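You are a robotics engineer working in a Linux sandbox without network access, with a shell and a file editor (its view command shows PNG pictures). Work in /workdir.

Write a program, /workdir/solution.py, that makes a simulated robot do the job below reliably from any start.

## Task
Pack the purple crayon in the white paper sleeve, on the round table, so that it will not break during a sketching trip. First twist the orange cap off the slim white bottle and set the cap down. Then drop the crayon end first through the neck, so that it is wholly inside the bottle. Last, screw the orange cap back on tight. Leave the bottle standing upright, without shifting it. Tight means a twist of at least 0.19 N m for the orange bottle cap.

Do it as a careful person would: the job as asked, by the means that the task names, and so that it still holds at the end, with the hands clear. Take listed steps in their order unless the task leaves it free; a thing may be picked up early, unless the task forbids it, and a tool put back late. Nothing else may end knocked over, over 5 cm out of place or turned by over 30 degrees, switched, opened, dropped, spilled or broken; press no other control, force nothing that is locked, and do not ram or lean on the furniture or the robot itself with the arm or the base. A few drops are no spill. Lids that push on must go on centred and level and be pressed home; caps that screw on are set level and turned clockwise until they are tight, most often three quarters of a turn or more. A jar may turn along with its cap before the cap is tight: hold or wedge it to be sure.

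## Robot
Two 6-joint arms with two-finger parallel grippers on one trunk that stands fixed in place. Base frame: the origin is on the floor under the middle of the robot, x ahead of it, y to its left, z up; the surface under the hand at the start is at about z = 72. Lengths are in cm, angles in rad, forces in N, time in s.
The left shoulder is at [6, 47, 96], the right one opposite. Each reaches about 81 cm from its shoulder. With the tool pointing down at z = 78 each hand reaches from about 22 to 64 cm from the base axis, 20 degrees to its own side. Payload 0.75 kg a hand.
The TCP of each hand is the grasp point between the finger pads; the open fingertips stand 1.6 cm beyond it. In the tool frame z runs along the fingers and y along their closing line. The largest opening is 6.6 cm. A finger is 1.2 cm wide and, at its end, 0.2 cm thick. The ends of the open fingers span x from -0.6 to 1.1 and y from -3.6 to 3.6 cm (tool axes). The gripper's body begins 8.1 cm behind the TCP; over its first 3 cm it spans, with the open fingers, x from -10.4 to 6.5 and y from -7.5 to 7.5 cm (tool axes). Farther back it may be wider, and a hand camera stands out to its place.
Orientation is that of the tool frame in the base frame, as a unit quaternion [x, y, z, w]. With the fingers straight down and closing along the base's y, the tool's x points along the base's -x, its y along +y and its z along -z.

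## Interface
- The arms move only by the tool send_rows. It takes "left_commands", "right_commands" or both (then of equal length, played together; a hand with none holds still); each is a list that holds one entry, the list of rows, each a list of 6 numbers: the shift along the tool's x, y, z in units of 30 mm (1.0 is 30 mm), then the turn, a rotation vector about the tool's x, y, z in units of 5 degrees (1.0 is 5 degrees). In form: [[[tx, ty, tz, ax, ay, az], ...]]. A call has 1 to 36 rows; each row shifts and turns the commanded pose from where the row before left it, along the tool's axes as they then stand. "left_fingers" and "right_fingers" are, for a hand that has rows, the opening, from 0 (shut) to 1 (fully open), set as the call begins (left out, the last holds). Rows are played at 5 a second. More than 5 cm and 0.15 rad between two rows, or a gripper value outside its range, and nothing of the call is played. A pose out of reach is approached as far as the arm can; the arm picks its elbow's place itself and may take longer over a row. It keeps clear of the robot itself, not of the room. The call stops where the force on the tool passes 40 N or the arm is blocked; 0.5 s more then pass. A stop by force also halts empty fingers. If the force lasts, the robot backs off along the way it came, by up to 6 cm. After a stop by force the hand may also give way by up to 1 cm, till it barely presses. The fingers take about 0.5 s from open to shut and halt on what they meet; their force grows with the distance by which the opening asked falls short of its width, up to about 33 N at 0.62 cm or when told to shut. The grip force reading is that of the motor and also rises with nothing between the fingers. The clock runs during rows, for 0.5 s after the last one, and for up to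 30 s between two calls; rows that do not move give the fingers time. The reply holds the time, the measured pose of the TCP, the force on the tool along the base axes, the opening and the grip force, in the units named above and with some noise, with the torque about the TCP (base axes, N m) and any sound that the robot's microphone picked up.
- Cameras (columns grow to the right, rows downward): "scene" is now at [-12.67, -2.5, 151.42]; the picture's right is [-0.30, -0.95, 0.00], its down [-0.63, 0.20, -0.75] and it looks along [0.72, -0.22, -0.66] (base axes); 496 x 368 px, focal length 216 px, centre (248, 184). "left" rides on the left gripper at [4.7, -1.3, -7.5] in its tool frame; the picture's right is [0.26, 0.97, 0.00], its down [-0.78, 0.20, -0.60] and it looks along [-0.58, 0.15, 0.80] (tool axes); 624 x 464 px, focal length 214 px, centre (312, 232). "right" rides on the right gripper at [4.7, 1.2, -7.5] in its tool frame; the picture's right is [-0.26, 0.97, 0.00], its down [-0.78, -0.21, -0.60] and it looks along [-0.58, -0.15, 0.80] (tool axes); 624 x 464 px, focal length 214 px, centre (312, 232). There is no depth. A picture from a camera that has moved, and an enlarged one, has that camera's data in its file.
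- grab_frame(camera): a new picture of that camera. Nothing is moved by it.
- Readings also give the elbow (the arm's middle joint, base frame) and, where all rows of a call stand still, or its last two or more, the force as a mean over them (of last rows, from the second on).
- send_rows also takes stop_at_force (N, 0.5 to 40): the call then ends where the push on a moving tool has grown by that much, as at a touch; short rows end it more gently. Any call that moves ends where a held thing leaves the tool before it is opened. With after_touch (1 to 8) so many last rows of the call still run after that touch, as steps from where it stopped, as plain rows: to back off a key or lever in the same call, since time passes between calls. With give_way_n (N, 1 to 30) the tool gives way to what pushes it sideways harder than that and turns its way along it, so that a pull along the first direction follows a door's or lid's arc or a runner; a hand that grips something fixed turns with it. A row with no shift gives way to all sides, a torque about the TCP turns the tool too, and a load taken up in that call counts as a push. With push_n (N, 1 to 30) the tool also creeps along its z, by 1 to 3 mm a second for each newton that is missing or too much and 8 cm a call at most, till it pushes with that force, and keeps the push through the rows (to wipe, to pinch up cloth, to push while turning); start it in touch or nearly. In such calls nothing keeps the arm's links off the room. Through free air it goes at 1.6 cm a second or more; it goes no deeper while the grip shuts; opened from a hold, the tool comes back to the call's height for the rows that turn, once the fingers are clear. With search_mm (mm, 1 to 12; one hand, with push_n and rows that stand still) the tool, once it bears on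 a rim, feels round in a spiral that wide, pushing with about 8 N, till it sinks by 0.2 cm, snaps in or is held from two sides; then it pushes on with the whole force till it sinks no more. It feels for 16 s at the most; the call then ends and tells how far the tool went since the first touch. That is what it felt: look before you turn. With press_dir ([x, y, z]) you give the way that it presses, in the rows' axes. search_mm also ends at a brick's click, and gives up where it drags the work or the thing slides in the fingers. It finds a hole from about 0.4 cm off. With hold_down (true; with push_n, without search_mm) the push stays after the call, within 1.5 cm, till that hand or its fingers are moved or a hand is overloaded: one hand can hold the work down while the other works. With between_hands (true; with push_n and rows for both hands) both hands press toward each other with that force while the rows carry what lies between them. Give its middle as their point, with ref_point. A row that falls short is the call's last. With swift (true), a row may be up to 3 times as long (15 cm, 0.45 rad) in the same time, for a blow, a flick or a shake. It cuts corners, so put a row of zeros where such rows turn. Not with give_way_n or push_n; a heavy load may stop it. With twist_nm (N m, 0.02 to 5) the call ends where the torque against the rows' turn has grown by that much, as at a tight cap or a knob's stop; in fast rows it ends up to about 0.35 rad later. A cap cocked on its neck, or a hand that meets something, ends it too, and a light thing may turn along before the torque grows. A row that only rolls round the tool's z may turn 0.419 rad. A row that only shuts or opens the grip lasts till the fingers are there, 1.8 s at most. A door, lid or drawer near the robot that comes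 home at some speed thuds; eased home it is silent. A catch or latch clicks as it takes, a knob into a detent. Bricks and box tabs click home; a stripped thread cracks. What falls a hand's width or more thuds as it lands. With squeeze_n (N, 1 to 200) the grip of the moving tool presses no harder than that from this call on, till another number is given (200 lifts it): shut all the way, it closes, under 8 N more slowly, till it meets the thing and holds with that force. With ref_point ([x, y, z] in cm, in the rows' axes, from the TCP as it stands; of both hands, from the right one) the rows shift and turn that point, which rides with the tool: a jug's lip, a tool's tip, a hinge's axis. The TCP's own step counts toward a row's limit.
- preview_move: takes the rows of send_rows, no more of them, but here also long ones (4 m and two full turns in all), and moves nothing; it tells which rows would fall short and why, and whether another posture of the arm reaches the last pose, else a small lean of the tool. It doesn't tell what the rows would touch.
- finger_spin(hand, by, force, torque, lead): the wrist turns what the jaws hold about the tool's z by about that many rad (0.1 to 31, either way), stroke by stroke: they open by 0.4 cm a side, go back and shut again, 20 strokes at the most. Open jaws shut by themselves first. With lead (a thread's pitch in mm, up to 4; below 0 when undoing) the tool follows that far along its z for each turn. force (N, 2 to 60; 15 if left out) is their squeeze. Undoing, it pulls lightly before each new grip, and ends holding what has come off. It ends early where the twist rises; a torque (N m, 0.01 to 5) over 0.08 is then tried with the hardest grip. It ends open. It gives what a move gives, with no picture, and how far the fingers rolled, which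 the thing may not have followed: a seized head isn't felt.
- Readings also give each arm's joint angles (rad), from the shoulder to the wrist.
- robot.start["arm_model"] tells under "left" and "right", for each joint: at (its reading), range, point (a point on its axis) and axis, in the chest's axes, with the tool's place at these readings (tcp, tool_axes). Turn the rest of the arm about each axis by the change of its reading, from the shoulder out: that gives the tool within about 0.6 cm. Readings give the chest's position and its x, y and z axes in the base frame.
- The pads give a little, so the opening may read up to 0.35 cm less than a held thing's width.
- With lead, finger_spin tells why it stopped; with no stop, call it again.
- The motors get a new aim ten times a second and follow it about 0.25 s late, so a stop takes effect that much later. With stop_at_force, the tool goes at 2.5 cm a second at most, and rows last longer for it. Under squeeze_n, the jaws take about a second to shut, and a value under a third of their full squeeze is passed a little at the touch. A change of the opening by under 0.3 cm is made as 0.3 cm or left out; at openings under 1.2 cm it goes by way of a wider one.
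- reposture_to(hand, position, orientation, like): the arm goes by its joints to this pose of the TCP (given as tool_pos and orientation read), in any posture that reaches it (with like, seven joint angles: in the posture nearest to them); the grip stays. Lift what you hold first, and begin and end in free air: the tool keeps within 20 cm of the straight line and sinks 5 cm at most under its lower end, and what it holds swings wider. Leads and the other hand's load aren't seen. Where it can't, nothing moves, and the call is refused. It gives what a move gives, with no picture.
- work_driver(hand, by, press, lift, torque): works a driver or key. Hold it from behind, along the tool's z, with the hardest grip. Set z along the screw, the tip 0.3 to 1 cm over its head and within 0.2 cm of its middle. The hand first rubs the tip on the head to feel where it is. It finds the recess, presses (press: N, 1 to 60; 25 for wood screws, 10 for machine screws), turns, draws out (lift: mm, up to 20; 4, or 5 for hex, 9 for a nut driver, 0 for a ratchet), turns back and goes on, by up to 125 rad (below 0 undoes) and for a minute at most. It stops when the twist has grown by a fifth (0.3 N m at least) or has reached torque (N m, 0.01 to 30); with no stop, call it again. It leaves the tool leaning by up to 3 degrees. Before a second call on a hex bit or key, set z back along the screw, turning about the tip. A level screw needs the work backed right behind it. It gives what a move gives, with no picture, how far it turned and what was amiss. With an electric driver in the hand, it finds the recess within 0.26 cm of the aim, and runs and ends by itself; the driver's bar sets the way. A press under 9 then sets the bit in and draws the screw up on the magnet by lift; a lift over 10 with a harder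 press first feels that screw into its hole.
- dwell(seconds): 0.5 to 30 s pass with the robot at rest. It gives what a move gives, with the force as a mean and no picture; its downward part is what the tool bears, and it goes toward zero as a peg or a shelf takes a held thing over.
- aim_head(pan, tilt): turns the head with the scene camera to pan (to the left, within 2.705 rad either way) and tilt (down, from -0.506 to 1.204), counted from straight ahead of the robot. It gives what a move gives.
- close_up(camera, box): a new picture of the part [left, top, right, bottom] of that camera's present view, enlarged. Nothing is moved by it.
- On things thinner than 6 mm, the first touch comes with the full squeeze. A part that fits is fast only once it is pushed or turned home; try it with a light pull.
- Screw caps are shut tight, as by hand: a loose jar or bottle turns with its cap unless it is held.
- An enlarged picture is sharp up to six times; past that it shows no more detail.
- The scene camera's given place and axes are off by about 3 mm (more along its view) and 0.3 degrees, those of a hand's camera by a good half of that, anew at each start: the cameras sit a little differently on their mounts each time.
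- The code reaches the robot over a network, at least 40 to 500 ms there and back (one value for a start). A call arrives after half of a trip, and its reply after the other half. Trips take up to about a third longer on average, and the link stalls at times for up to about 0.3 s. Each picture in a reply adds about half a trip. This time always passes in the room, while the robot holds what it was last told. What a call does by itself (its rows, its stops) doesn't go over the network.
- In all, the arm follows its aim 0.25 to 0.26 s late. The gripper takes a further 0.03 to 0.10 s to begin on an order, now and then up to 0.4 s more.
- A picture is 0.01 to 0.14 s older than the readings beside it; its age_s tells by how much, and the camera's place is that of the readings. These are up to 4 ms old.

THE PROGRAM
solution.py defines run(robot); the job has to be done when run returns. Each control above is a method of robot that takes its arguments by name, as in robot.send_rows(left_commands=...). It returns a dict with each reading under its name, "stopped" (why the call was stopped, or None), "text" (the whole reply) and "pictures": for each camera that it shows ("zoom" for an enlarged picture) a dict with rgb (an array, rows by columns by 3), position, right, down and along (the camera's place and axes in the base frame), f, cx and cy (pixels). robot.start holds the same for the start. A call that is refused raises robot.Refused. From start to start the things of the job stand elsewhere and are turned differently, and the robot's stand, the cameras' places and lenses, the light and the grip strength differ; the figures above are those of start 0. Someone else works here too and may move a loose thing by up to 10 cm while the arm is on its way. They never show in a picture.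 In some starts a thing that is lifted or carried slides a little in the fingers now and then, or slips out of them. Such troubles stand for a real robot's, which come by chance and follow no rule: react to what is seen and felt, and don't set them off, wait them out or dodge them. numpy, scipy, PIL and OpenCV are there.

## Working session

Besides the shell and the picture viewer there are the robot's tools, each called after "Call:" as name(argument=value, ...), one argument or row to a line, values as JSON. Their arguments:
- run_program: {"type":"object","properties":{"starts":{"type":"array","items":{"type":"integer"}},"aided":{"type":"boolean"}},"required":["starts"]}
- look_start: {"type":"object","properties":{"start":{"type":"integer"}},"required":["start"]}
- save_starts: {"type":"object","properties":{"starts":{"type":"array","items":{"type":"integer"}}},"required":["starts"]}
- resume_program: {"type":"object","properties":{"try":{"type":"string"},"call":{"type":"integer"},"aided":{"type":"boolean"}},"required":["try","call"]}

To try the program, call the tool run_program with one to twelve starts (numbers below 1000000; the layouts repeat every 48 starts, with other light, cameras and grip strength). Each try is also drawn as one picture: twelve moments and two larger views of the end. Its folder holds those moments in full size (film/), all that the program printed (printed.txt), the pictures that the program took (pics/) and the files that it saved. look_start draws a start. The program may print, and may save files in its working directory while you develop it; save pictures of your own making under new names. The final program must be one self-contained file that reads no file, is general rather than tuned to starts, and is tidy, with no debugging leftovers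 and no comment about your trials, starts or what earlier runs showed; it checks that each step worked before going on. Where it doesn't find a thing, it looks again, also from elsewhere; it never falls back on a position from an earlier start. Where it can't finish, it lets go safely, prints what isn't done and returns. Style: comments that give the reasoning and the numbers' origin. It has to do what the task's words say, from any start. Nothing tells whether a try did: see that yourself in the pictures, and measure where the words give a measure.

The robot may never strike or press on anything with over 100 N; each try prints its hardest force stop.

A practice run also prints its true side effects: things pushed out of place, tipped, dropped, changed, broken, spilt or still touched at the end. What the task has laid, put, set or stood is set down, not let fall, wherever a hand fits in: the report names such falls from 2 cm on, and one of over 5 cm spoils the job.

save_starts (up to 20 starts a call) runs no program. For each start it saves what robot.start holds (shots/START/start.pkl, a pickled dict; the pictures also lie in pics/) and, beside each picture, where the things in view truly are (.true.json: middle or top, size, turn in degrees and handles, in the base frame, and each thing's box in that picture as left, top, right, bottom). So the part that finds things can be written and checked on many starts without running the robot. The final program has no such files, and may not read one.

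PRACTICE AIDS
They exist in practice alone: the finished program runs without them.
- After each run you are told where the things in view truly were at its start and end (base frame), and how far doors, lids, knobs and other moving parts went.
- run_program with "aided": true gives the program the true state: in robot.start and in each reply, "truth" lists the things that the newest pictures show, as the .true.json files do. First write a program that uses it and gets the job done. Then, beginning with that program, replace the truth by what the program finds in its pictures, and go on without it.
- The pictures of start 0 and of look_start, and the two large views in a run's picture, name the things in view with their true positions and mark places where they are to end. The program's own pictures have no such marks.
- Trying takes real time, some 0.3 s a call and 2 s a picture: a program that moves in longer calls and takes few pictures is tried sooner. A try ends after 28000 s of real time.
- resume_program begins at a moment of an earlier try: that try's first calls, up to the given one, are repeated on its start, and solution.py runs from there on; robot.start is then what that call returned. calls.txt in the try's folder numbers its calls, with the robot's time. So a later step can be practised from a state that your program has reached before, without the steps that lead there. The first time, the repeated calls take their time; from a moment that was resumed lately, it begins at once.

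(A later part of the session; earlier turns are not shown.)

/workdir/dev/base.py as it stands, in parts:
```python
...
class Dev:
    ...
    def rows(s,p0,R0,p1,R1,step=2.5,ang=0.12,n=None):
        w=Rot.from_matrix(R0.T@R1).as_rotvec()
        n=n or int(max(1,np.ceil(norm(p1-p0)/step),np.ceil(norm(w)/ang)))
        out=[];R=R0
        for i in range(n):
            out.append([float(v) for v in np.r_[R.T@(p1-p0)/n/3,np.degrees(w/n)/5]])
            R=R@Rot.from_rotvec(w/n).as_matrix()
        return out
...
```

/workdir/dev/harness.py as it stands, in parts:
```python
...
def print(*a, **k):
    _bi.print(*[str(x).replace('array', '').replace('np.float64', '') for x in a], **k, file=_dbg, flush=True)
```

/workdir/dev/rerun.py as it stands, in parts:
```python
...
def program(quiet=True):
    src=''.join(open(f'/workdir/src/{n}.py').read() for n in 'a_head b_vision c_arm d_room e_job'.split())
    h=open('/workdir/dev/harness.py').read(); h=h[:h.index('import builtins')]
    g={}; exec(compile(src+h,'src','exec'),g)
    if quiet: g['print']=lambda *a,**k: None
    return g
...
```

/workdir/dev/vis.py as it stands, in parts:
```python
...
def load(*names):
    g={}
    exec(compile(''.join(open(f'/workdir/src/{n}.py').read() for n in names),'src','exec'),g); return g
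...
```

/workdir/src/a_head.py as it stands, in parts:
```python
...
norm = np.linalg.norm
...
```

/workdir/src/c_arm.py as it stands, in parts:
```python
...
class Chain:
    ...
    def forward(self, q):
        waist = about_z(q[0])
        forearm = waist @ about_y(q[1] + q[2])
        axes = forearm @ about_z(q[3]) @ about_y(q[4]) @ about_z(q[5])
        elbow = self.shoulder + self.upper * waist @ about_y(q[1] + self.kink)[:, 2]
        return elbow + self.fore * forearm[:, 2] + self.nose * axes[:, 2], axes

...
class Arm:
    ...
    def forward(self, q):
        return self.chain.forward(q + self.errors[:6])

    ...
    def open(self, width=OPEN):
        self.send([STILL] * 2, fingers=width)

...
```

```bash
cd /workdir; for s in 27 28; do echo "=== $s"; sed -n '/^grasp/,/inside/p' runs/033_start$s/dbg.txt | cut -c1-210 | head -48; done
```

```text
=== 27
grasp left 2.5225677 22 1 17.028574167813368
  travel left [-0.67  0.87  1.09 -0.19  0.87 -2.27] stops 2 7.6
    locate 3 (([51.34, 10.17, 72.52]), ([1., 1., 1.]))
    settle left [ 0.05 -0.11  0.38] [-0.23 -0.16 -0.01]
    locate 3 (([51.39, 10.18, 72.56]), ([1., 1., 1.]))
    settle left [ 0.16 -0.24  0.74] [-0.52 -0.41  0.11]
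    settle left [ 0.21 -0.21  0.65] [-0.43 -0.89 -0.17]
    settle left [ 0.19 -0.22  0.69] [-0.37 -0.55 -0.01]
    settle left [ 0.21 -0.21  0.67] [-0.25 -0.53 -0.03]
    sink [ 0.66 -0.57  2.05] [-20.4, 14.4, 17.0]
pack: the left fingers read 0.0 cm on a thing of 0.84 cm
  travel left [-0.48 -0.49  2.08  0.05  1.57  0.03] stops 2 7.7
    locate 2 (([ 45.66, -14.59,  72.  ]), ([0., 1.]))
    locate 2 (([ 45.66, -14.59,  72.  ]), ([1., 1.]))
    locate 3 (([51.4 , 10.26, 72.42]), ([0.7, 1. , 1. ]))
    locate 2 (([ 45.65, -14.6 ,  72.  ]), ([0., 1.]))
    locate 2 (([ 45.66, -14.6 ,  72.  ]), ([1.  , 0.76]))
    locate 1 (([ 53.47, -27.78,  72.  ]), ([1.]))
    locate 3 (([51.4 , 10.24, 72.42]), ([0.7 , 1.  , 0.86]))
grasp left 1.9717178 22 1 17.023832321845553
  travel left [-0.67  0.87  1.09 -0.19  0.87 -2.27] stops 2 7.6
    locate 3 (([51.33, 10.17, 72.5 ]), ([1.  , 1.  , 0.91]))
    settle left [-0.14  0.19 -0.49] [ 0.35  0.37 -0.04]
    locate 3 (([51.38, 10.18, 72.58]), ([1., 1., 1.]))
    settle left [-0.06  0.03 -0.23] [ 0.14  0.24 -0.04]
    sink [ 0.28 -0.11  0.6 ] [3.7, -2.6, 2.5]
    sink [ 0.34 -0.16  0.95] [-8.2, 6.4, 7.4]
#137 crayon left t 176.4 pos [52.24  6.99 73.92] F [2.3, -3.0, 6.2] M [0.25, 0.36, -0.13] w 0.74 10.1 q [0.674, 1.012, 0.0, 1.087, 0.237, 0.705, 2.222]
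   truth [('empty ', [45.6, -15.1, 79.5], 9.0, 0), ('crayon', [52.6, 5.4, 72.4], -77.0, 6)]
  travel left [-1.17  0.89  0.87  1.21  0.62 -1.31] stops 3 3.0
   refused [-0.67  0.87  1.09 -0.19  0.85 -2.28] [-1.18  0.68  1.06  1.18  0.64 -1.28]
  travel right [ 0.14  0.26  1.58  0.79  1.34 -1.05] stops 2 6.2
  watch (([ 0.07,  0.23, -0.07]), ([1.  , 0.66]))
    held [-0.15 -0.12  0.  ] [0.95 0.85 1.  ]
  travel right [ 0.59 -0.41  2.4   0.19  0.35 -0.17] stops 2 4.1
  watch (([ 0.1 , -0.  , -0.22]), ([1.  , 0.92]))
    held [-0.15 -0.36  0.  ] [1.   0.36 1.  ]
  in hand [[-3.55, 0.0, -0.05], [4.92, 0.0, 3.52]] -> [[-3.56, 0.24, -0.44], [4.8, 0.21, 3.21]] mid [-0.19  0.42  9.41] lean [ 0.4 -0.8] cross 44
   truth [('empty ', [45.6, -15.1, 79.5], 9.0, 0), ('orange', [53.5, -28.4, 73.2], 109.0, 0), ('crayon', [45.5, -14.6, 96.4], -85.0, 91)]
    settle left [ 0.01 -0.   -0.02] [ 0.1   0.37 -0.1 ]
  watch (([ 0.12,  0.03, -0.24]), ([1.  , 0.78]))
    held [0.15 0.   0.  ] [0.94 0.74 0.85]
  travel right [ 0.14  0.26  1.58  0.79  1.34 -1.05] stops 2 3.2
  watch (([ 0.13,  0.23, -0.09]), ([0.97, 0.92]))
    held [-0.15  0.12  0.  ] [0.95 0.88 0.93]
  in hand [[-3.56, 0.24, -0.44], [4.8, 0.21, 3.21]] -> [[-3.5, 0.33, -0.39], [4.85, 0.28, 3.26]] mid [0.14 0.09 5.72] lean [-0.3 -0. ] cross 45
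   truth [('empty ', [45.6, -15.1, 79.5], 9.0, 0), ('orange', [53.5, -28.4, 73.2], 109.0, 0), ('crayon', [45.7, -15.0, 92.8], -172.0, 90)]
    sink [ 0.04  0.02 -0.23] [2.0, -5.7, 0.3]
=== 28
grasp left 0.45833334 22 -1 10.697758541519269
  travel left [-1.    0.8   1.19 -0.35  0.98 -1.91] stops 2 7.9
    locate 3 (([30.  , -9.49, 72.37]), ([1., 1., 1.]))
    settle left [ 0.27 -0.05  0.29] [-0.   -0.43 -0.13]
    locate 3 (([ 32.95, -14.65,  72.38]), ([0.5, 1. , 0. ]))
pack: the crayon is not where it was
  travel left [-0.49 -0.54  2.15  0.05  1.52 -0.01] stops 2 10.8
    locate 2 (([ 35.39, -19.73,  72.  ]), ([0.2, 1. ]))
    locate 2 (([ 35.35, -19.72,  72.  ]), ([0.98, 0.81]))
    locate 3 (([ 33.13, -14.36,  72.42]), ([0.83, 1.  , 0.83]))
    locate 2 (([ 35.4 , -19.73,  72.  ]), ([0.2, 1. ]))
    locate 2 (([ 35.36, -19.71,  72.  ]), ([0.98, 0.81]))
    locate 1 (([ 45.53, -32.77,  72.  ]), ([1.]))
    locate 3 (([ 33.12, -14.36,  72.42]), ([0.77, 1.  , 0.71]))
grasp right 0.45833334 22 -1 5.44267930159622
  travel right [ 0.93  0.7   1.19 -0.06  1.64 -0.13] stops 3 3.6
    locate 3 (([ 33.33, -14.4 ,  72.42]), ([1., 1., 1.]))
    settle right [0.75 0.95 0.39] [ 0.21  0.17 -0.03]
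    settle right [0.74 0.84 0.33] [ 0.04 -0.08 -0.18]
    settle right [0.76 0.9  0.4 ] [ 0.4  -0.12 -0.01]
    settle right [0.84 0.94 0.55] [ 0.65 -0.6  -0.27]
    locate 3 (([ 33.31, -14.4 ,  72.45]), ([1., 1., 1.]))
    settle right [0.89 1.02 1.06] [ 1.04 -0.84 -0.03]
    settle right [0.88 1.06 0.99] [ 1.19 -0.93  0.01]
    settle right [0.81 1.18 1.08] [ 1.46 -1.28 -0.21]
    settle right [0.81 1.18 1.11] [ 1.69 -1.27  0.18]
    sink [0.9  1.31 1.5 ] [-10.3, -14.4, 0.7]
pack: the right fingers read 0.06 cm on a thing of 0.84 cm
  travel right [ 0.47 -0.74  2.34 -0.01  1.55 -0.01] stops 2 6.0
    locate 2 (([ 35.4 , -19.73,  72.  ]), ([0.18, 1.  ]))
    locate 2 (([ 35.36, -19.71,  72.  ]), ([0.98, 0.89]))
    locate 3 (([ 33.07, -14.46,  72.42]), ([0.75, 1.  , 0.56]))
    locate 2 (([ 35.4 , -19.73,  72.  ]), ([0.18, 1.  ]))
    locate 2 (([ 35.36, -19.72,  72.  ]), ([0.98, 0.81]))
    locate 1 (([ 45.53, -32.77,  72.  ]), ([1.]))
    locate 3 (([ 33.12, -14.37,  72.42]), ([0.54, 1.  , 0.86]))
grasp right 0.45833334 22 -1 5.440977783230157
  travel right [ 0.93  0.7   1.19 -0.06  1.64 -0.13] stops 3 3.6
    locate 3 (([ 33.31, -14.4 ,  72.42]), ([1., 1., 1.]))
    settle right [0.78 1.01 1.37] [ 1.79 -1.46 -0.13]
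    settle right [0.73 0.98 0.98] [ 1.81 -1.37  0.07]
    settle right [0.67 0.89 0.85] [ 1.69 -1.28  0.07]
    settle right [0.51 0.64 0.6 ] [ 1.28 -0.97  0.04]
    locate 3 (([ 33.28, -14.4 ,  72.41]), ([1., 1., 1.]))
    settle right [0.36 0.53 0.47] [ 1.04 -0.68 -0.06]
    settle right [0.28 0.36 0.51] [ 0.53 -0.47 -0.14]
    settle right [0.01 0.08 0.18] [-0.   -0.2   0.01]
    sink [0.1  0.28 0.11] [4.9, 7.0, -2.2]
```

```bash
cd /workdir; echo "=== 29"; sed -n '/inside/,$p' runs/033_start29/dbg.txt | cut -c1-210 | head -70
```

```text
=== 29
    inside [0.83 0.94 0.96 0.96 0.94]
== done drop the crayon in
    locate 2 (([ 34.09, -16.86,  72.  ]), ([0.19, 1.  ]))
    locate 2 (([ 34.08, -16.85,  72.  ]), ([1.  , 0.62]))
    locate 1 (([ 41.04, -30.48,  72.  ]), ([1.]))
  travel left [-1.17  0.87  1.73  0.01 -0.92 -0.03] stops 2 5.2
    locate 2 (([ 34.1 , -16.86,  72.  ]), ([0.22, 0.98]))
    locate 2 (([ 34.07, -16.85,  72.  ]), ([1.  , 0.94]))
    settle left [ 0.02  0.03 -0.04] [ 0.2   0.13 -0.1 ]
#159 hold left t 198.2 pos [ 34.2  -16.81  81.49] F [-4.6, 11.3, 5.7] M [0.47, 0.12, -0.07] w 2.67 29.1 q [1.169, 1.08, 0.0, 1.264, -0.005, -0.656, 0.023]
   truth [('empty ', [34.3, -17.8, 79.6], 75.0, 1), ('orange', [41.1, -31.6, 73.2], 165.0, 0), ('crayon', [34.3, -17.9, 77.1], 32.0, 91)]
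  travel right [ 0.42  0.31  2.05 -0.02  0.82 -2.8 ] stops 2 5.9
    locate 1 (([ 41.56, -30.5 ,  71.86]), ([1.]))
    settle right [0.19 0.09 0.61] [ 0.42 -0.57 -0.2 ]
    locate 1 (([ 41.48, -30.54,  71.78]), ([0.9]))
    settle right [0.23 0.19 0.27] [ 0.32 -0.74 -0.08]
    settle right [-0.07  0.13  0.05] [0.11 0.08 0.14]
#167 cap picked right t 208.1 pos [ 41.45 -30.4   73.75] F [0.1, 0.7, 0.1] M [-0.13, 0.35, -0.09] w 2.98 28.8 q [0.419, 0.532, 0.0, 1.986, -0.014, 0.618, -2.801]
   truth [('empty ', [34.2, -17.9, 79.7], 75.0, 1), ('orange', [41.2, -31.6, 73.3], 165.0, 0), ('crayon', [34.3, -18.1, 77.2], 42.0, 91)]
  travel right [ 0.8   0.09  1.89 -0.02  1.19 -2.8 ] stops 3 2.2
recap: the camera does not show cap and bottle
  travel right [ 0.42  0.35  2.03 -0.01  0.79 -2.8 ] stops 3 2.7
    sink [0.03 0.01 0.34] [-4.2, -2.5, 7.9]
    sink [0.18 0.06 0.71] [-9.7, -4.0, 13.6]
  travel right [ 0.45 -0.63  2.23 -0.02  1.57 -0.05] stops 2 6.2
  travel left [-0.48 -0.5   2.08  0.01  1.54 -0.03] stops 2 4.5
    locate 2 (([ 34.03, -17.09,  72.  ]), ([0.18, 0.98]))
    locate 2 (([ 34.  , -17.07,  72.  ]), ([1.  , 0.89]))
    locate 1 (([ 41.29, -30.39,  72.  ]), ([1.]))
  travel left [-1.17  0.87  1.73  0.01 -0.91 -0.03] stops 2 5.2
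    locate 2 (([ 34.02, -17.08,  72.  ]), ([0.21, 0.98]))
    locate 2 (([ 34.  , -17.07,  72.  ]), ([1.  , 0.71]))
    settle left [-0.22 -0.11  0.39] [ 0.03 -0.06 -0.35]
#195 hold left t 248.2 pos [ 34.03 -17.1   81.48] F [-6.1, 14.1, 7.0] M [0.49, 0.11, -0.06] w 2.66 28.8 q [1.173, 1.086, 0.0, 1.251, -0.007, -0.649, 0.023]
   truth [('empty ', [34.1, -18.1, 79.5], 75.0, 1), ('orange', [41.4, -31.5, 73.2], 164.0, 0), ('crayon', [34.2, -18.2, 77.0], 37.0, 91)]
  travel right [ 0.42  0.31  2.03 -0.02  0.82 -2.8 ] stops 2 5.8
    locate 1 (([ 41.8 , -30.46,  71.91]), ([1.]))
    settle right [ 0.03 -0.09  0.36] [ 0.2  -0.22  0.05]
    locate 1 (([ 41.74, -30.45,  71.78]), ([0.95]))
    settle right [-0.01  0.09  0.26] [ 0.05 -0.17  0.05]
#202 cap picked right t 256.9 pos [ 41.82 -30.3   73.96] F [-5.2, -2.1, 0.3] M [0.09, -0.34, 0.04] w 3.0 28.6 q [0.417, 0.532, 0.0, 1.976, -0.014, 0.625, -2.801]
   truth [('empty ', [34.1, -18.2, 79.7], 75.0, 1), ('orange', [41.5, -31.5, 73.3], 164.0, 2), ('crayon', [34.2, -18.3, 77.2], 59.0, 91)]
  travel right [ 0.8   0.08  1.9  -0.02  1.19 -2.8 ] stops 3 2.2
recap: the camera does not show cap and bottle
  travel right [ 0.42  0.35  2.02 -0.01  0.8  -2.8 ] stops 3 2.1
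    sink [0.03 0.04 0.31] [-3.0, -1.9, 8.2]
    sink [0.19 0.15 0.62] [-1.5, -0.1, 14.2]
  travel right [ 0.45 -0.63  2.23 -0.02  1.57 -0.05] stops 2 6.1
  travel left [-0.48 -0.5   2.08  0.01  1.54 -0.03] stops 2 4.4
    locate 2 (([ 34.01, -17.29,  72.  ]), ([0.03, 1.  ]))
    locate 2 (([ 34.01, -17.29,  72.  ]), ([0.98, 0.68]))
    locate 1 (([ 41.57, -30.22,  72.  ]), ([1.]))
  travel left [-1.17  0.88  1.72  0.01 -0.91 -0.03] stops 2 5.2
    locate 2 (([ 34.04, -17.29,  72.  ]), ([0.21, 0.98]))
    locate 2 (([ 34.02, -17.28,  72.  ]), ([0.98, 0.89]))
    settle left [ 0.05  0.04 -0.  ] [0.02 0.23 0.26]
#230 hold left t 296.7 pos [ 33.87 -17.32  81.76] F [-7.9, 14.6, 8.2] M [0.44, 0.2, 0.1] w 2.67 28.9 q [1.173, 1.084, 0.0, 1.246, -0.026, -0.649, 0.037]
   truth [('empty ', [34.0, -18.3, 79.5], 74.0, 1), ('orange', [41.7, -31.4, 73.2], 146.0, 0), ('crayon', [34.1, -18.4, 77.1], -169.0, 89)]
  travel right [ 0.42  0.32  2.02 -0.02  0.83 -2.8 ] stops 2 5.7
    locate 1 (([ 42.14, -30.24,  71.89]), ([1.]))
    settle right [ 0.07 -0.07  0.15] [ 0.22 -0.27  0.01]
    locate 1 (([ 42.  , -30.3 ,  71.78]), ([0.93]))
    settle right [0.07 0.08 0.17] [ 0.07 -0.22 -0.23]
#237 cap picked right t 305.1 pos [ 42.11 -30.17  73.87] F [-5.7, -1.8, -0.3] M [0.12, -0.34, 0.1] w 2.98 28.8 q [0.417, 0.541, 0.0, 1.96, -0.014, 0.632, -2.798]
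   truth [('empty ', [34.2, -18.4, 79.7], 75.0, 1), ('orange', [41.7, -31.4, 73.3], 147.0, 2), ('crayon', [34.4, -18.5, 77.2], 162.0, 89)]
  travel right [ 0.8   0.08  1.9  -0.02  1.19 -2.8 ] stops 3 2.0
recap: the camera does not show cap and bottle
  travel right [ 0.42  0.36  2.01 -0.01  0.8  -2.8 ] stops 3 2.0
    sink [ 0.18 -0.    0.3 ] [1.8, 0.3, 2.3]
    sink [0.21 0.   0.68] [-4.8, -1.9, 13.5]
```

```bash
cd /workdir; python - <<'EOF'
import pickle
for s,lo,hi in ((27,100,140),(28,75,160),(29,165,176)):
    log=pickle.load(open(f'/workdir/runs/033_start{s}/log.pkl','rb'))
    print(s,[(i,e[2].get('camera')) for i,e in enumerate(log) if e[0]=='close_up' and lo<i<hi and e[2]['camera']!='scene'])
EOF
sed -n '/^grasp/,$p' runs/033_start28/dbg.txt | cut -c1-210 | sed -n 48,90p; ls runs/033_start28 runs/033_start28/film
```

```text
27 [(110, 'left'), (112, 'left'), (130, 'left'), (132, 'left')]
28 [(98, 'left'), (100, 'left'), (111, 'right'), (116, 'right'), (135, 'right'), (140, 'right'), (157, 'left')]
29 [(172, 'right')]
    sink [0.1  0.28 0.11] [4.9, 7.0, -2.2]
    sink [0.09 0.22 0.09] [-2.0, -2.5, -0.8]
    sink [0.03 0.14 0.13] [-5.4, -6.9, 0.9]
    sink [0.12 0.26 0.47] [-7.9, -10.5, 5.2]
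    sink [0.16 0.28 0.87] [-7.3, -9.8, 9.1]
#150 crayon right t 191.1 pos [36.32 -8.54 72.54] F [-7.2, -7.6, 8.1] M [-0.2, 0.4, -0.05] w 0.72 14.5 q [0.932, 0.986, 0.0, 1.105, -0.052, 1.367, -0.119]
   truth [('empty ', [35.0, -19.4, 79.5], -42.0, 0), ('orange', [45.2, -32.4, 73.2], 57.0, 0), ('crayon', [34.8, -9.8, 72.4], 60.0, 127)]
  travel right [ 0.76 -0.39  2.77 -0.01 -0.43 -0.01] stops 3 3.0
  travel left [-1.51  0.55  1.17  0.85  1.04 -0.83] stops 2 5.7
  watch (([ 0.09, -0.06, -0.13]), ([1., 1.]))
    held [ 1.5  -0.72 -0.03] [0.94 1.   1.  ]
  travel left [-0.81  0.62  1.08 -0.74  1.08  0.81] stops 2 5.9
  watch (([-0.02, -0.19, -0.12]), ([1.  , 0.69]))
    held [ 1.8  -0.48 -0.03] [0.33 0.91 1.  ]
  in hand [[6.1, -0.0, 2.51], [-2.48, -0.0, -0.82]] -> [[4.83, 0.07, 1.05], [-4.06, -0.01, -2.06]] mid [-1.91 -1.68 10.2 ] lean [-0.5 -0.9] cross 57
   truth [('empty ', [35.0, -19.4, 79.5], -42.0, 0), ('orange', [45.2, -32.4, 73.2], 57.0, 0), ('crayon', [33.1, -21.1, 97.1], -114.0, 90)]
    settle right [-1.74 -1.56 -0.11] [ 1.99 -2.43 -0.12]
    settle right [-1.69 -1.56 -0.28] [ 1.85 -1.96 -0.08]
    settle right [-1.54 -1.47 -0.55] [ 1.39 -1.69 -0.15]
    settle right [-1.45 -1.28  0.18] [ 2.2  -2.27  0.09]
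  watch (([-0.03, -0.22, -0.08]), ([1. , 0.7]))
    held [0.   0.12 0.  ] [0.91 0.91 1.  ]
  travel left [-1.51  0.55  1.17  0.85  1.04 -0.83] stops 2 5.1
  watch (([ 0.1 , -0.13, -0.1 ]), ([1.  , 0.93]))
    held [ 0.    0.12 -0.03] [0.95 0.72 1.  ]
  in hand [[4.83, 0.07, 1.05], [-4.06, -0.01, -2.06]] -> [[4.6, 0.07, 1.03], [-4.05, -0.02, -1.81]] mid [-1.31 -1.17  6.2 ] lean [-1.5 -1.6] cross 59
   truth [('empty ', [35.0, -19.4, 79.5], -42.0, 0), ('orange', [45.2, -32.4, 73.2], 57.0, 0), ('crayon', [33.8, -20.6, 93.2], -135.0, 89)]
    settle right [-1.21 -1.24 -0.1 ] [ 1.86 -2.15  0.03]
    settle right [-1.1  -1.11  0.35] [ 2.25 -2.42 -0.2 ]
    settle right [-1.06 -0.83 -0.14] [ 1.68 -1.78  0.33]
    settle right [-0.85 -0.78  0.6 ] [ 2.2  -2.52 -0.05]
  watch (([ 0.13, -0.12, -0.1 ]), ([0.98, 0.85]))
    held [-0.15  0.    0.  ] [0.95 0.96 0.75]
  travel left [-0.81  0.62  1.08 -0.74  1.08  0.81] stops 2 4.7
  watch (([-0.02, -0.23, -0.07]), ([1.  , 0.73]))
    held [-0.15  0.    0.  ] [1.   0.97 1.  ]
  in hand [[4.6, 0.07, 1.03], [-4.05, -0.02, -1.81]] -> [[4.64, -0.03, 0.97], [-4.07, -0.09, -1.86]] mid [-0.77 -0.84  6.37] lean [-2.6 -1.9] cross 59
   truth [('empty ', [35.0, -19.4, 79.5], -42.0, 0), ('orange', [45.2, -32.4, 73.2], 57.0, 0), ('crayon', [34.3, -20.2, 93.4], -140.0, 88)]
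    settle right [-0.8  -0.8  -0.18] [ 1.48 -1.55 -0.15]
    settle right [-0.57 -0.65  0.75] [ 2.24 -2.66 -0.33]
    settle right [-0.63 -0.48 -0.03] [ 1.48 -1.67  0.29]
    settle right [-0.37 -0.35  1.01] [ 2.53 -2.76 -0.02]
  watch (([-0.03, -0.23, -0.07]), ([1.  , 0.68]))
runs/033_start28:
calls.txt
dbg.txt
film
film.png
log.pkl
notes.pkl
pics
printed.txt
solution.py

runs/033_start28/film:
00_0s.png
01_22s.png
02_44s.png
03_61s.png
04_77s.png
05_94s.png
06_118s.png
07_137s.png
08_170s.png
09_191s.png
10_227s.png
11_247s.png
```

View /workdir/runs/033_start28/film.png

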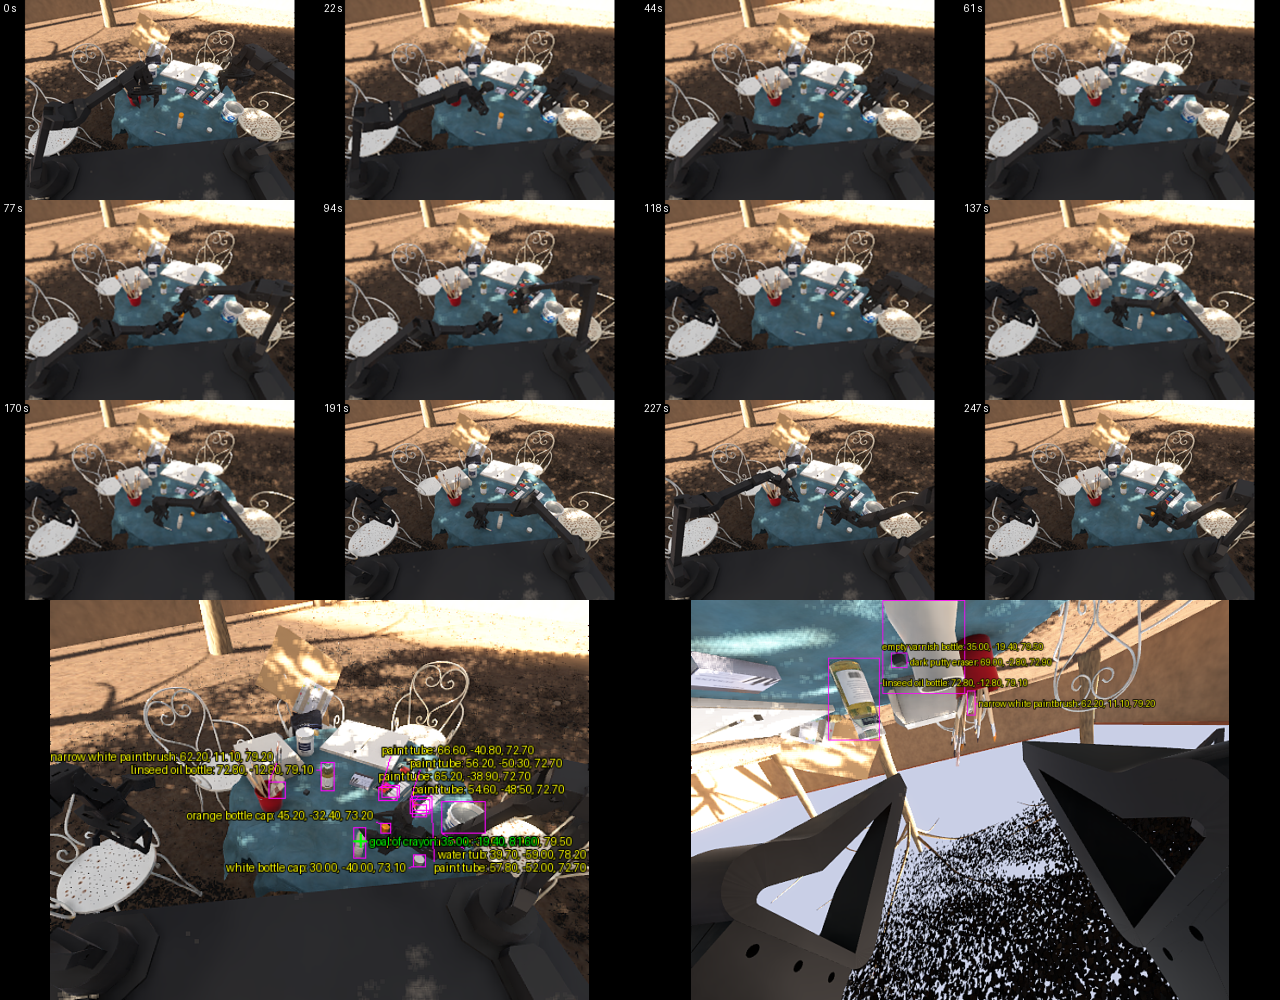

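```bash
cd /workdir; python - <<'EOF'
import pickle,numpy as np
np.set_printoptions(suppress=True,precision=3,linewidth=200)
log=pickle.load(open('/workdir/runs/033_start28/log.pkl','rb'))
for i in list(range(106,124))+list(range(130,137))+list(range(150,165)):
    n,_,k,r=log[i]
    if n=='reposture_to': print(i,n,k['hand'],np.round(k['position'],2),np.round(k['like'],3),'->',r[k['hand']+'_tool_pos'],r[k['hand']+'_joint angles'],r[k['hand']+'_contact_force'])
    elif n=='send_rows':
        h='left' if 'left_commands' in k else 'right'; rows=np.array(k[h+'_commands'][0]); print(i,n,h,len(rows),(rows.sum(0)*[3,3,3,5,5,5]).round(2),'->',r[h+'_tool_pos'],r[h+'_joint angles'],r[h+'_contact_force'])
    else: print(i,n)
print(log[110][3]['text']); print(log[112][3]['text'])
print(log[0][3]['arm_model']['right']['range'])
EOF
```

```text
106 grab_frame
107 close_up
108 close_up
109 reposture_to right [ 28.88 -17.87 101.17] [ 0.935  0.114  0.     1.595 -0.057  1.823 -0.132] -> [28.75, -18.11, 100.72] [0.934, 0.253, 0.0, 1.449, -0.054, 1.759, -0.127] [-8.7, -12.4, -5.6]
110 reposture_to right [36.23 -8.38 84.51] [ 0.93   0.696  0.     1.19  -0.057  1.645 -0.128] -> [35.85, -8.71, 83.96] [0.93, 0.836, 0.0, 1.033, -0.054, 1.599, -0.136] [-13.6, -16.6, 1.8]
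111 close_up
112 send_rows right 7 [-1.92 -0.24  4.55 -0.16 -0.02  0.36] -> [36.33, -8.59, 78.19] [0.923, 0.942, 0.0, 1.031, -0.052, 1.497, -0.127] [6.9, 8.4, -1.6]
113 send_rows right 4 [ 0.05  0.01 -0.16  0.14 -0.33  0.08] -> [36.32, -8.69, 78.13] [0.923, 0.939, 0.0, 1.04, -0.056, 1.491, -0.122] [0.4, -0.4, -3.3]
114 send_rows right 4 [ 0.04  0.02 -0.16  0.05 -0.34 -0.01] -> [36.34, -8.64, 78.2] [0.923, 0.935, 0.0, 1.044, -0.054, 1.485, -0.126] [2.3, 2.2, -2.6]
115 send_rows right 4 [ 0.05  0.02 -0.17  0.1  -0.34  0.06] -> [36.42, -8.59, 78.35] [0.923, 0.929, 0.0, 1.051, -0.056, 1.477, -0.12] [8.9, 11.0, -3.7]
116 close_up
117 send_rows right 2 [0. 0. 0. 0. 0. 0.] -> [36.41, -8.6, 78.35] [0.923, 0.929, 0.0, 1.052, -0.056, 1.477, -0.12] [7.1, 8.9, -3.3]
118 send_rows right 5 [-0.63  0.07  1.67  0.05 -0.35 -0.1 ] -> [36.46, -8.51, 76.9] [0.925, 0.951, 0.0, 1.056, -0.056, 1.442, -0.122] [-3.4, -4.7, 0.2]
119 send_rows right 4 [ 0.09  0.03 -0.19  0.04 -0.34  0.03] -> [36.44, -8.47, 76.84] [0.925, 0.951, 0.0, 1.058, -0.056, 1.436, -0.122] [11.0, 14.3, -2.7]
120 send_rows right 4 [ 0.09  0.02 -0.19  0.04 -0.34  0.04] -> [36.37, -8.35, 76.92] [0.927, 0.944, 0.0, 1.066, -0.056, 1.428, -0.115] [6.7, 7.8, -2.9]
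121 send_rows right 4 [ 0.11 -0.03 -0.09  0.01 -0.23 -0.07] -> [36.37, -8.35, 76.96] [0.927, 0.941, 0.0, 1.072, -0.056, 1.422, -0.122] [9.1, 11.2, -1.9]
122 send_rows right 11 [-0.42 -0.01  1.33 -0.   -0.14  0.07] -> [36.47, -8.22, 75.97] [0.927, 0.962, 0.0, 1.066, -0.056, 1.401, -0.115] [-10.3, -14.4, 0.7]
123 send_rows right 6 [0. 0. 0. 0. 0. 0.] -> [36.51, -8.16, 75.82] [0.927, 0.96, 0.0, 1.07, -0.056, 1.393, -0.115] [3.7, 4.9, -0.8]
130 grab_frame
131 close_up
132 close_up
133 reposture_to right [ 28.58 -18.22 101.28] [ 0.935  0.114  0.     1.595 -0.057  1.822 -0.132] -> [28.5, -18.46, 100.8] [0.932, 0.206, 0.0, 1.503, -0.052, 1.705, -0.127] [-9.0, -11.9, -5.6]
134 reposture_to right [36.19 -8.32 85.24] [ 0.93   0.696  0.     1.19  -0.057  1.645 -0.128] -> [35.74, -8.63, 84.7] [0.934, 0.787, 0.0, 1.091, -0.054, 1.545, -0.127] [-12.0, -15.6, 1.1]
135 close_up
136 send_rows right 7 [-1.62 -0.16  4.57 -0.15 -0.02  0.38] -> [36.32, -8.56, 79.16] [0.925, 0.89, 0.0, 1.091, -0.056, 1.447, -0.119] [-3.1, -4.1, -0.3]
150 send_rows right 6 [0. 0. 0. 0. 0. 0.] -> [35.51, -8.92, 73.71] [0.932, 0.986, 0.0, 1.105, -0.052, 1.367, -0.119] [-7.2, -7.6, 8.1]
151 grab_frame
152 send_rows right 12 [ 2.34  0.28 -8.26  0.02 -0.75 -0.29] -> [35.45, -8.99, 81.32] [0.932, 0.841, 0.0, 1.114, -0.051, 1.497, -0.126] [-6.1, -7.9, -3.0]
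153 reposture_to right [ 36.84 -12.65  94.66] [ 0.846  0.017  0.     1.97  -0.03   0.746 -0.066] -> [36.64, -12.66, 92.97] [0.85, 0.157, 0.0, 1.894, -0.028, 0.632, -0.07] [9.7, 11.8, -1.4]
154 reposture_to right [ 30.09 -23.99 102.97] [ 0.76  -0.695  0.     2.769 -0.009 -0.124 -0.006] -> [30.02, -23.84, 102.25] [0.766, -0.562, 0.0, 2.693, -0.002, -0.234, -0.012] [9.5, 8.0, 1.1]
155 reposture_to right [ 32.3  -21.82  98.24] [ 0.76  -0.391  0.     2.77  -0.009 -0.429 -0.006] -> [32.24, -21.8, 98.3] [0.766, -0.288, 0.0, 2.697, 0.005, -0.539, -0.019] [-0.5, 1.9, 8.3]
156 reposture_to left [ 22.62 -10.78 102.92] [ 1.507  0.552  0.     1.17  -0.846  1.04   0.833] -> [22.7, -10.4, 101.94] [1.504, 0.532, 0.0, 1.175, -0.838, 1.049, 0.831] [-2.6, 19.0, -2.0]
157 close_up
158 reposture_to left [30.18 -6.29 97.21] [ 1.159  0.575  0.     1.129 -0.047  1.063  0.008] -> [30.0, -6.08, 96.4] [1.162, 0.553, 0.0, 1.136, -0.056, 1.061, 0.014] [-8.3, 16.2, -3.6]
159 reposture_to left [ 38.33  -4.54 100.96] [ 0.813  0.617  0.     1.084  0.745  1.079 -0.814] -> [38.22, -4.36, 99.96] [0.815, 0.597, 0.0, 1.089, 0.731, 1.079, -0.801] [-16.1, 15.3, -2.9]
160 close_up
161 grab_frame
162 send_rows right 6 [ 3.32  0.05  1.45  0.13 -2.05 -0.41] -> [32.48, -21.6, 93.88] [0.768, -0.061, 0.0, 2.74, 0.007, -0.826, -0.026] [0.9, -2.1, -5.7]
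163 send_rows right 5 [ 0.07 -0.01  0.16 -0.05  0.22  0.03] -> [32.53, -21.6, 93.72] [0.764, -0.058, 0.0, 2.737, 0.0, -0.819, -0.019] [0.4, -1.2, -9.8]
164 send_rows right 5 [ 0.04 -0.01  0.16 -0.01  0.15 -0.03] -> [32.68, -21.5, 93.47] [0.764, -0.047, 0.0, 2.73, 0.003, -0.813, -0.023] [1.0, -3.3, -8.0]
time_s: 133.9
left_tool_pos: [24.3, 38.46, 103.61]
left_orientation: [0.233, 0.972, 0.023, 0.005]
left_contact_force: [7.1, -4.4, 1.2]
left_moment: [-0.26, -0.27, -0.02]
left_grip_width: 6.6
left_grip_force: 0.2
left_joint angles: [0.483, -0.522, 0.0, 2.138, -0.047, 1.525, 0.014]
left_elbow: [-2.6, 51.5, 125.0]
right_tool_pos: [35.85, -8.71, 83.96]
right_orientation: [-0.504, 0.848, -0.088, -0.139]
right_contact_force: [-13.6, -16.6, 1.8]
right_moment: [-0.29, 0.16, 0.0]
right_grip_width: 6.6
right_grip_force: 0.1
right_joint angles: [0.93, 0.836, 0.0, 1.033, -0.054, 1.599, -0.136]
right_elbow: [21.7, -25.87, 111.7]
chest position: [-0.01, 0.03, 96.01]
chest axes: [[1.0, 0.0, 0.0], [0.0, 1.0, 0.0], [0.0, 0.0, 1.0]]
head pan, tilt: [-0.101, 0.792]
time_s: 136.1
left_tool_pos: [24.27, 38.48, 103.61]
left_orientation: [0.233, 0.972, 0.023, 0.005]
left_contact_force: [6.4, -4.1, 0.5]
left_moment: [-0.23, -0.22, 0.03]
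left_grip_width: 6.6
left_grip_force: 0.1
left_joint angles: [0.483, -0.522, 0.0, 2.14, -0.047, 1.525, 0.014]
left_elbow: [-2.71, 51.6, 125.01]
right_tool_pos: [36.33, -8.59, 78.19]
right_orientation: [-0.5, 0.85, -0.086, -0.141]
right_contact_force: [6.9, 8.4, -1.6]
right_moment: [-0.03, 0.08, -0.02]
right_grip_width: 6.6
right_grip_force: 0.1
right_joint angles: [0.923, 0.942, 0.0, 1.031, -0.052, 1.497, -0.127]
right_elbow: [22.68, -24.92, 108.8]
right joints allow a turn about the tool's z of: [3.142, -2.793]
chest position: [-0.01, 0.03, 96.01]
chest axes: [[1.0, 0.0, 0.0], [0.0, 1.0, 0.0], [0.0, 0.0, 1.0]]
head pan, tilt: [-0.101, 0.792]
[[-3.05433, 3.05433], [-1.81514, 1.22173], [0.0, 0.0], [0.03491, 3.10669], [-3.05433, 3.05433], [-1.8326, 2.19911], [-3.05433, 3.05433]]
```

```bash
cd /workdir; cat > dev/an32.py <<'EOF'
import sys; sys.path.insert(0,'/workdir/dev')
from rerun import *
import glob
g=program()
for r in sorted(glob.glob('/workdir/runs/03[13]*')):
    s=pickle.load(open(r+'/log.pkl','rb'))[0][3]
    out=[]
    for h in ('left','right'):
        m=s['arm_model'][h]; c=g['Chain'](m,s['chest position'])
        q=np.array(s[h+'_joint angles'])[c.LIVE]*c.signs
        out.append('%s at %.3f kink %.3f L %s err %.2f'%(h,m['at'][1],c.kink,np.round([c.upper,c.fore,c.nose],2),np.linalg.norm(c.forward(q)[0]-s[h+'_tool_pos'])))
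    print(r[-12:],*out)
print(m)
EOF
python dev/an32.py
```

```text
/031_start10 left at 0.521 kink 0.196 L [30.58 30.   19.97] err 0.06 right at -0.106 kink 0.196 L [30.58 30.   19.97] err 0.03
/031_start13 left at 0.474 kink 0.196 L [30.58 30.   19.97] err 0.07 right at -0.024 kink 0.196 L [30.59 30.   19.97] err 0.03
/031_start17 left at 0.335 kink 0.196 L [30.58 30.01 19.98] err 0.05 right at -0.016 kink 0.196 L [30.58 30.   19.97] err 0.01
/031_start19 left at 0.449 kink 0.196 L [30.58 30.   19.97] err 0.05 right at -0.082 kink 0.196 L [30.59 30.   19.97] err 0.04
/031_start20 left at 0.272 kink 0.196 L [30.58 30.   19.97] err 0.03 right at 0.019 kink 0.196 L [30.59 30.   19.97] err 0.05
/031_start23 left at 0.425 kink 0.196 L [30.58 30.   19.97] err 0.05 right at 0.104 kink 0.196 L [30.59 30.   19.97] err 0.06
/031_start24 left at 0.467 kink 0.196 L [30.59 30.   19.97] err 0.04 right at -0.032 kink 0.196 L [30.59 30.   19.97] err 0.07
/031_start25 left at -0.068 kink 0.196 L [30.58 29.99 19.98] err 0.08 right at -0.079 kink 0.196 L [30.59 29.99 19.97] err 0.03
/031_start26 left at 0.516 kink 0.196 L [30.59 30.   19.97] err 0.04 right at 0.013 kink 0.196 L [30.59 30.   19.97] err 0.06
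s/031_start8 left at 0.401 kink 0.196 L [30.58 30.   19.98] err 0.08 right at 0.099 kink 0.196 L [30.59 30.   19.97] err 0.04
/033_start27 left at 0.380 kink 0.196 L [30.59 30.   19.98] err 0.06 right at 0.058 kink 0.196 L [30.58 30.   19.97] err 0.03
/033_start28 left at 0.639 kink 0.196 L [30.59 30.   19.98] err 0.06 right at -0.304 kink 0.412 L [30.59 30.   19.97] err 6.56
/033_start29 left at 0.660 kink 0.196 L [30.59 30.   19.97] err 0.03 right at -0.245 kink 0.293 L [30.59 30.01 19.98] err 2.96
/033_start30 left at 0.534 kink 0.196 L [30.59 30.01 19.98] err 0.02 right at 0.025 kink 0.196 L [30.58 30.   19.98] err 0.01
/033_start31 left at 0.335 kink 0.196 L [30.59 30.   19.97] err 0.04 right at 0.110 kink 0.196 L [30.59 30.   19.98] err 0.02
/033_start32 left at 0.259 kink 0.196 L [30.59 30.   19.97] err 0.02 right at 0.095 kink 0.196 L [30.58 30.   19.97] err 0.06
/033_start33 left at 0.212 kink 0.196 L [30.58 30.   19.97] err 0.07 right at 0.313 kink 0.196 L [30.59 30.   19.97] err 0.06
/033_start49 left at 0.739 kink 0.196 L [30.58 30.01 19.97] err 0.10 right at -0.132 kink 0.196 L [30.58 30.   19.98] err 0.05
/033_start51 left at 0.531 kink 0.196 L [30.59 30.   19.97] err 0.06 right at -0.023 kink 0.196 L [30.59 30.   19.97] err 0.04
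/033_start54 left at 0.258 kink 0.196 L [30.58 30.   19.97] err 0.04 right at 0.167 kink 0.196 L [30.59 30.   19.97] err 0.03
{'at': [0.88191, 0.16668, 0.0, 1.36712, 0.00122, 1.61565, 0.8793], 'range': [[-3.05433, 3.05433], [-1.81514, 1.22173], [0.0, 0.0], [0.03491, 3.10669], [-3.05433, 3.05433], [-1.8326, 2.19911], [-3.05433, 3.05433]], 'point': [[6.0, -47.0, -4.81], [6.0, -47.0, 0.0], [6.0, -47.0, 0.0], [12.9, -38.62, 28.6], [25.6, -23.2, 29.33], [31.96, -15.48, 29.7], [31.89, -15.54, 19.23]], 'axis': [[0.0, 0.0, 1.0], [-0.7719, 0.6357, 0.0], [0.0, 0.0, 0.0], [-0.7719, 0.6357, 0.0], [0.6353, 0.7714, 0.0369], [-0.7719, 0.6357, 0.0012], [-0.006, -0.0054, -1.0]], 'slides': [False, False, False, False, False, False, False], 'tcp': [31.84, -15.59, 9.73], 'tool_axes': [[-1.0, -0.0017, 0.0052], [-0.0017, 1.0, -0.0054], [-0.0052, -0.0054, -1.0]]}
```

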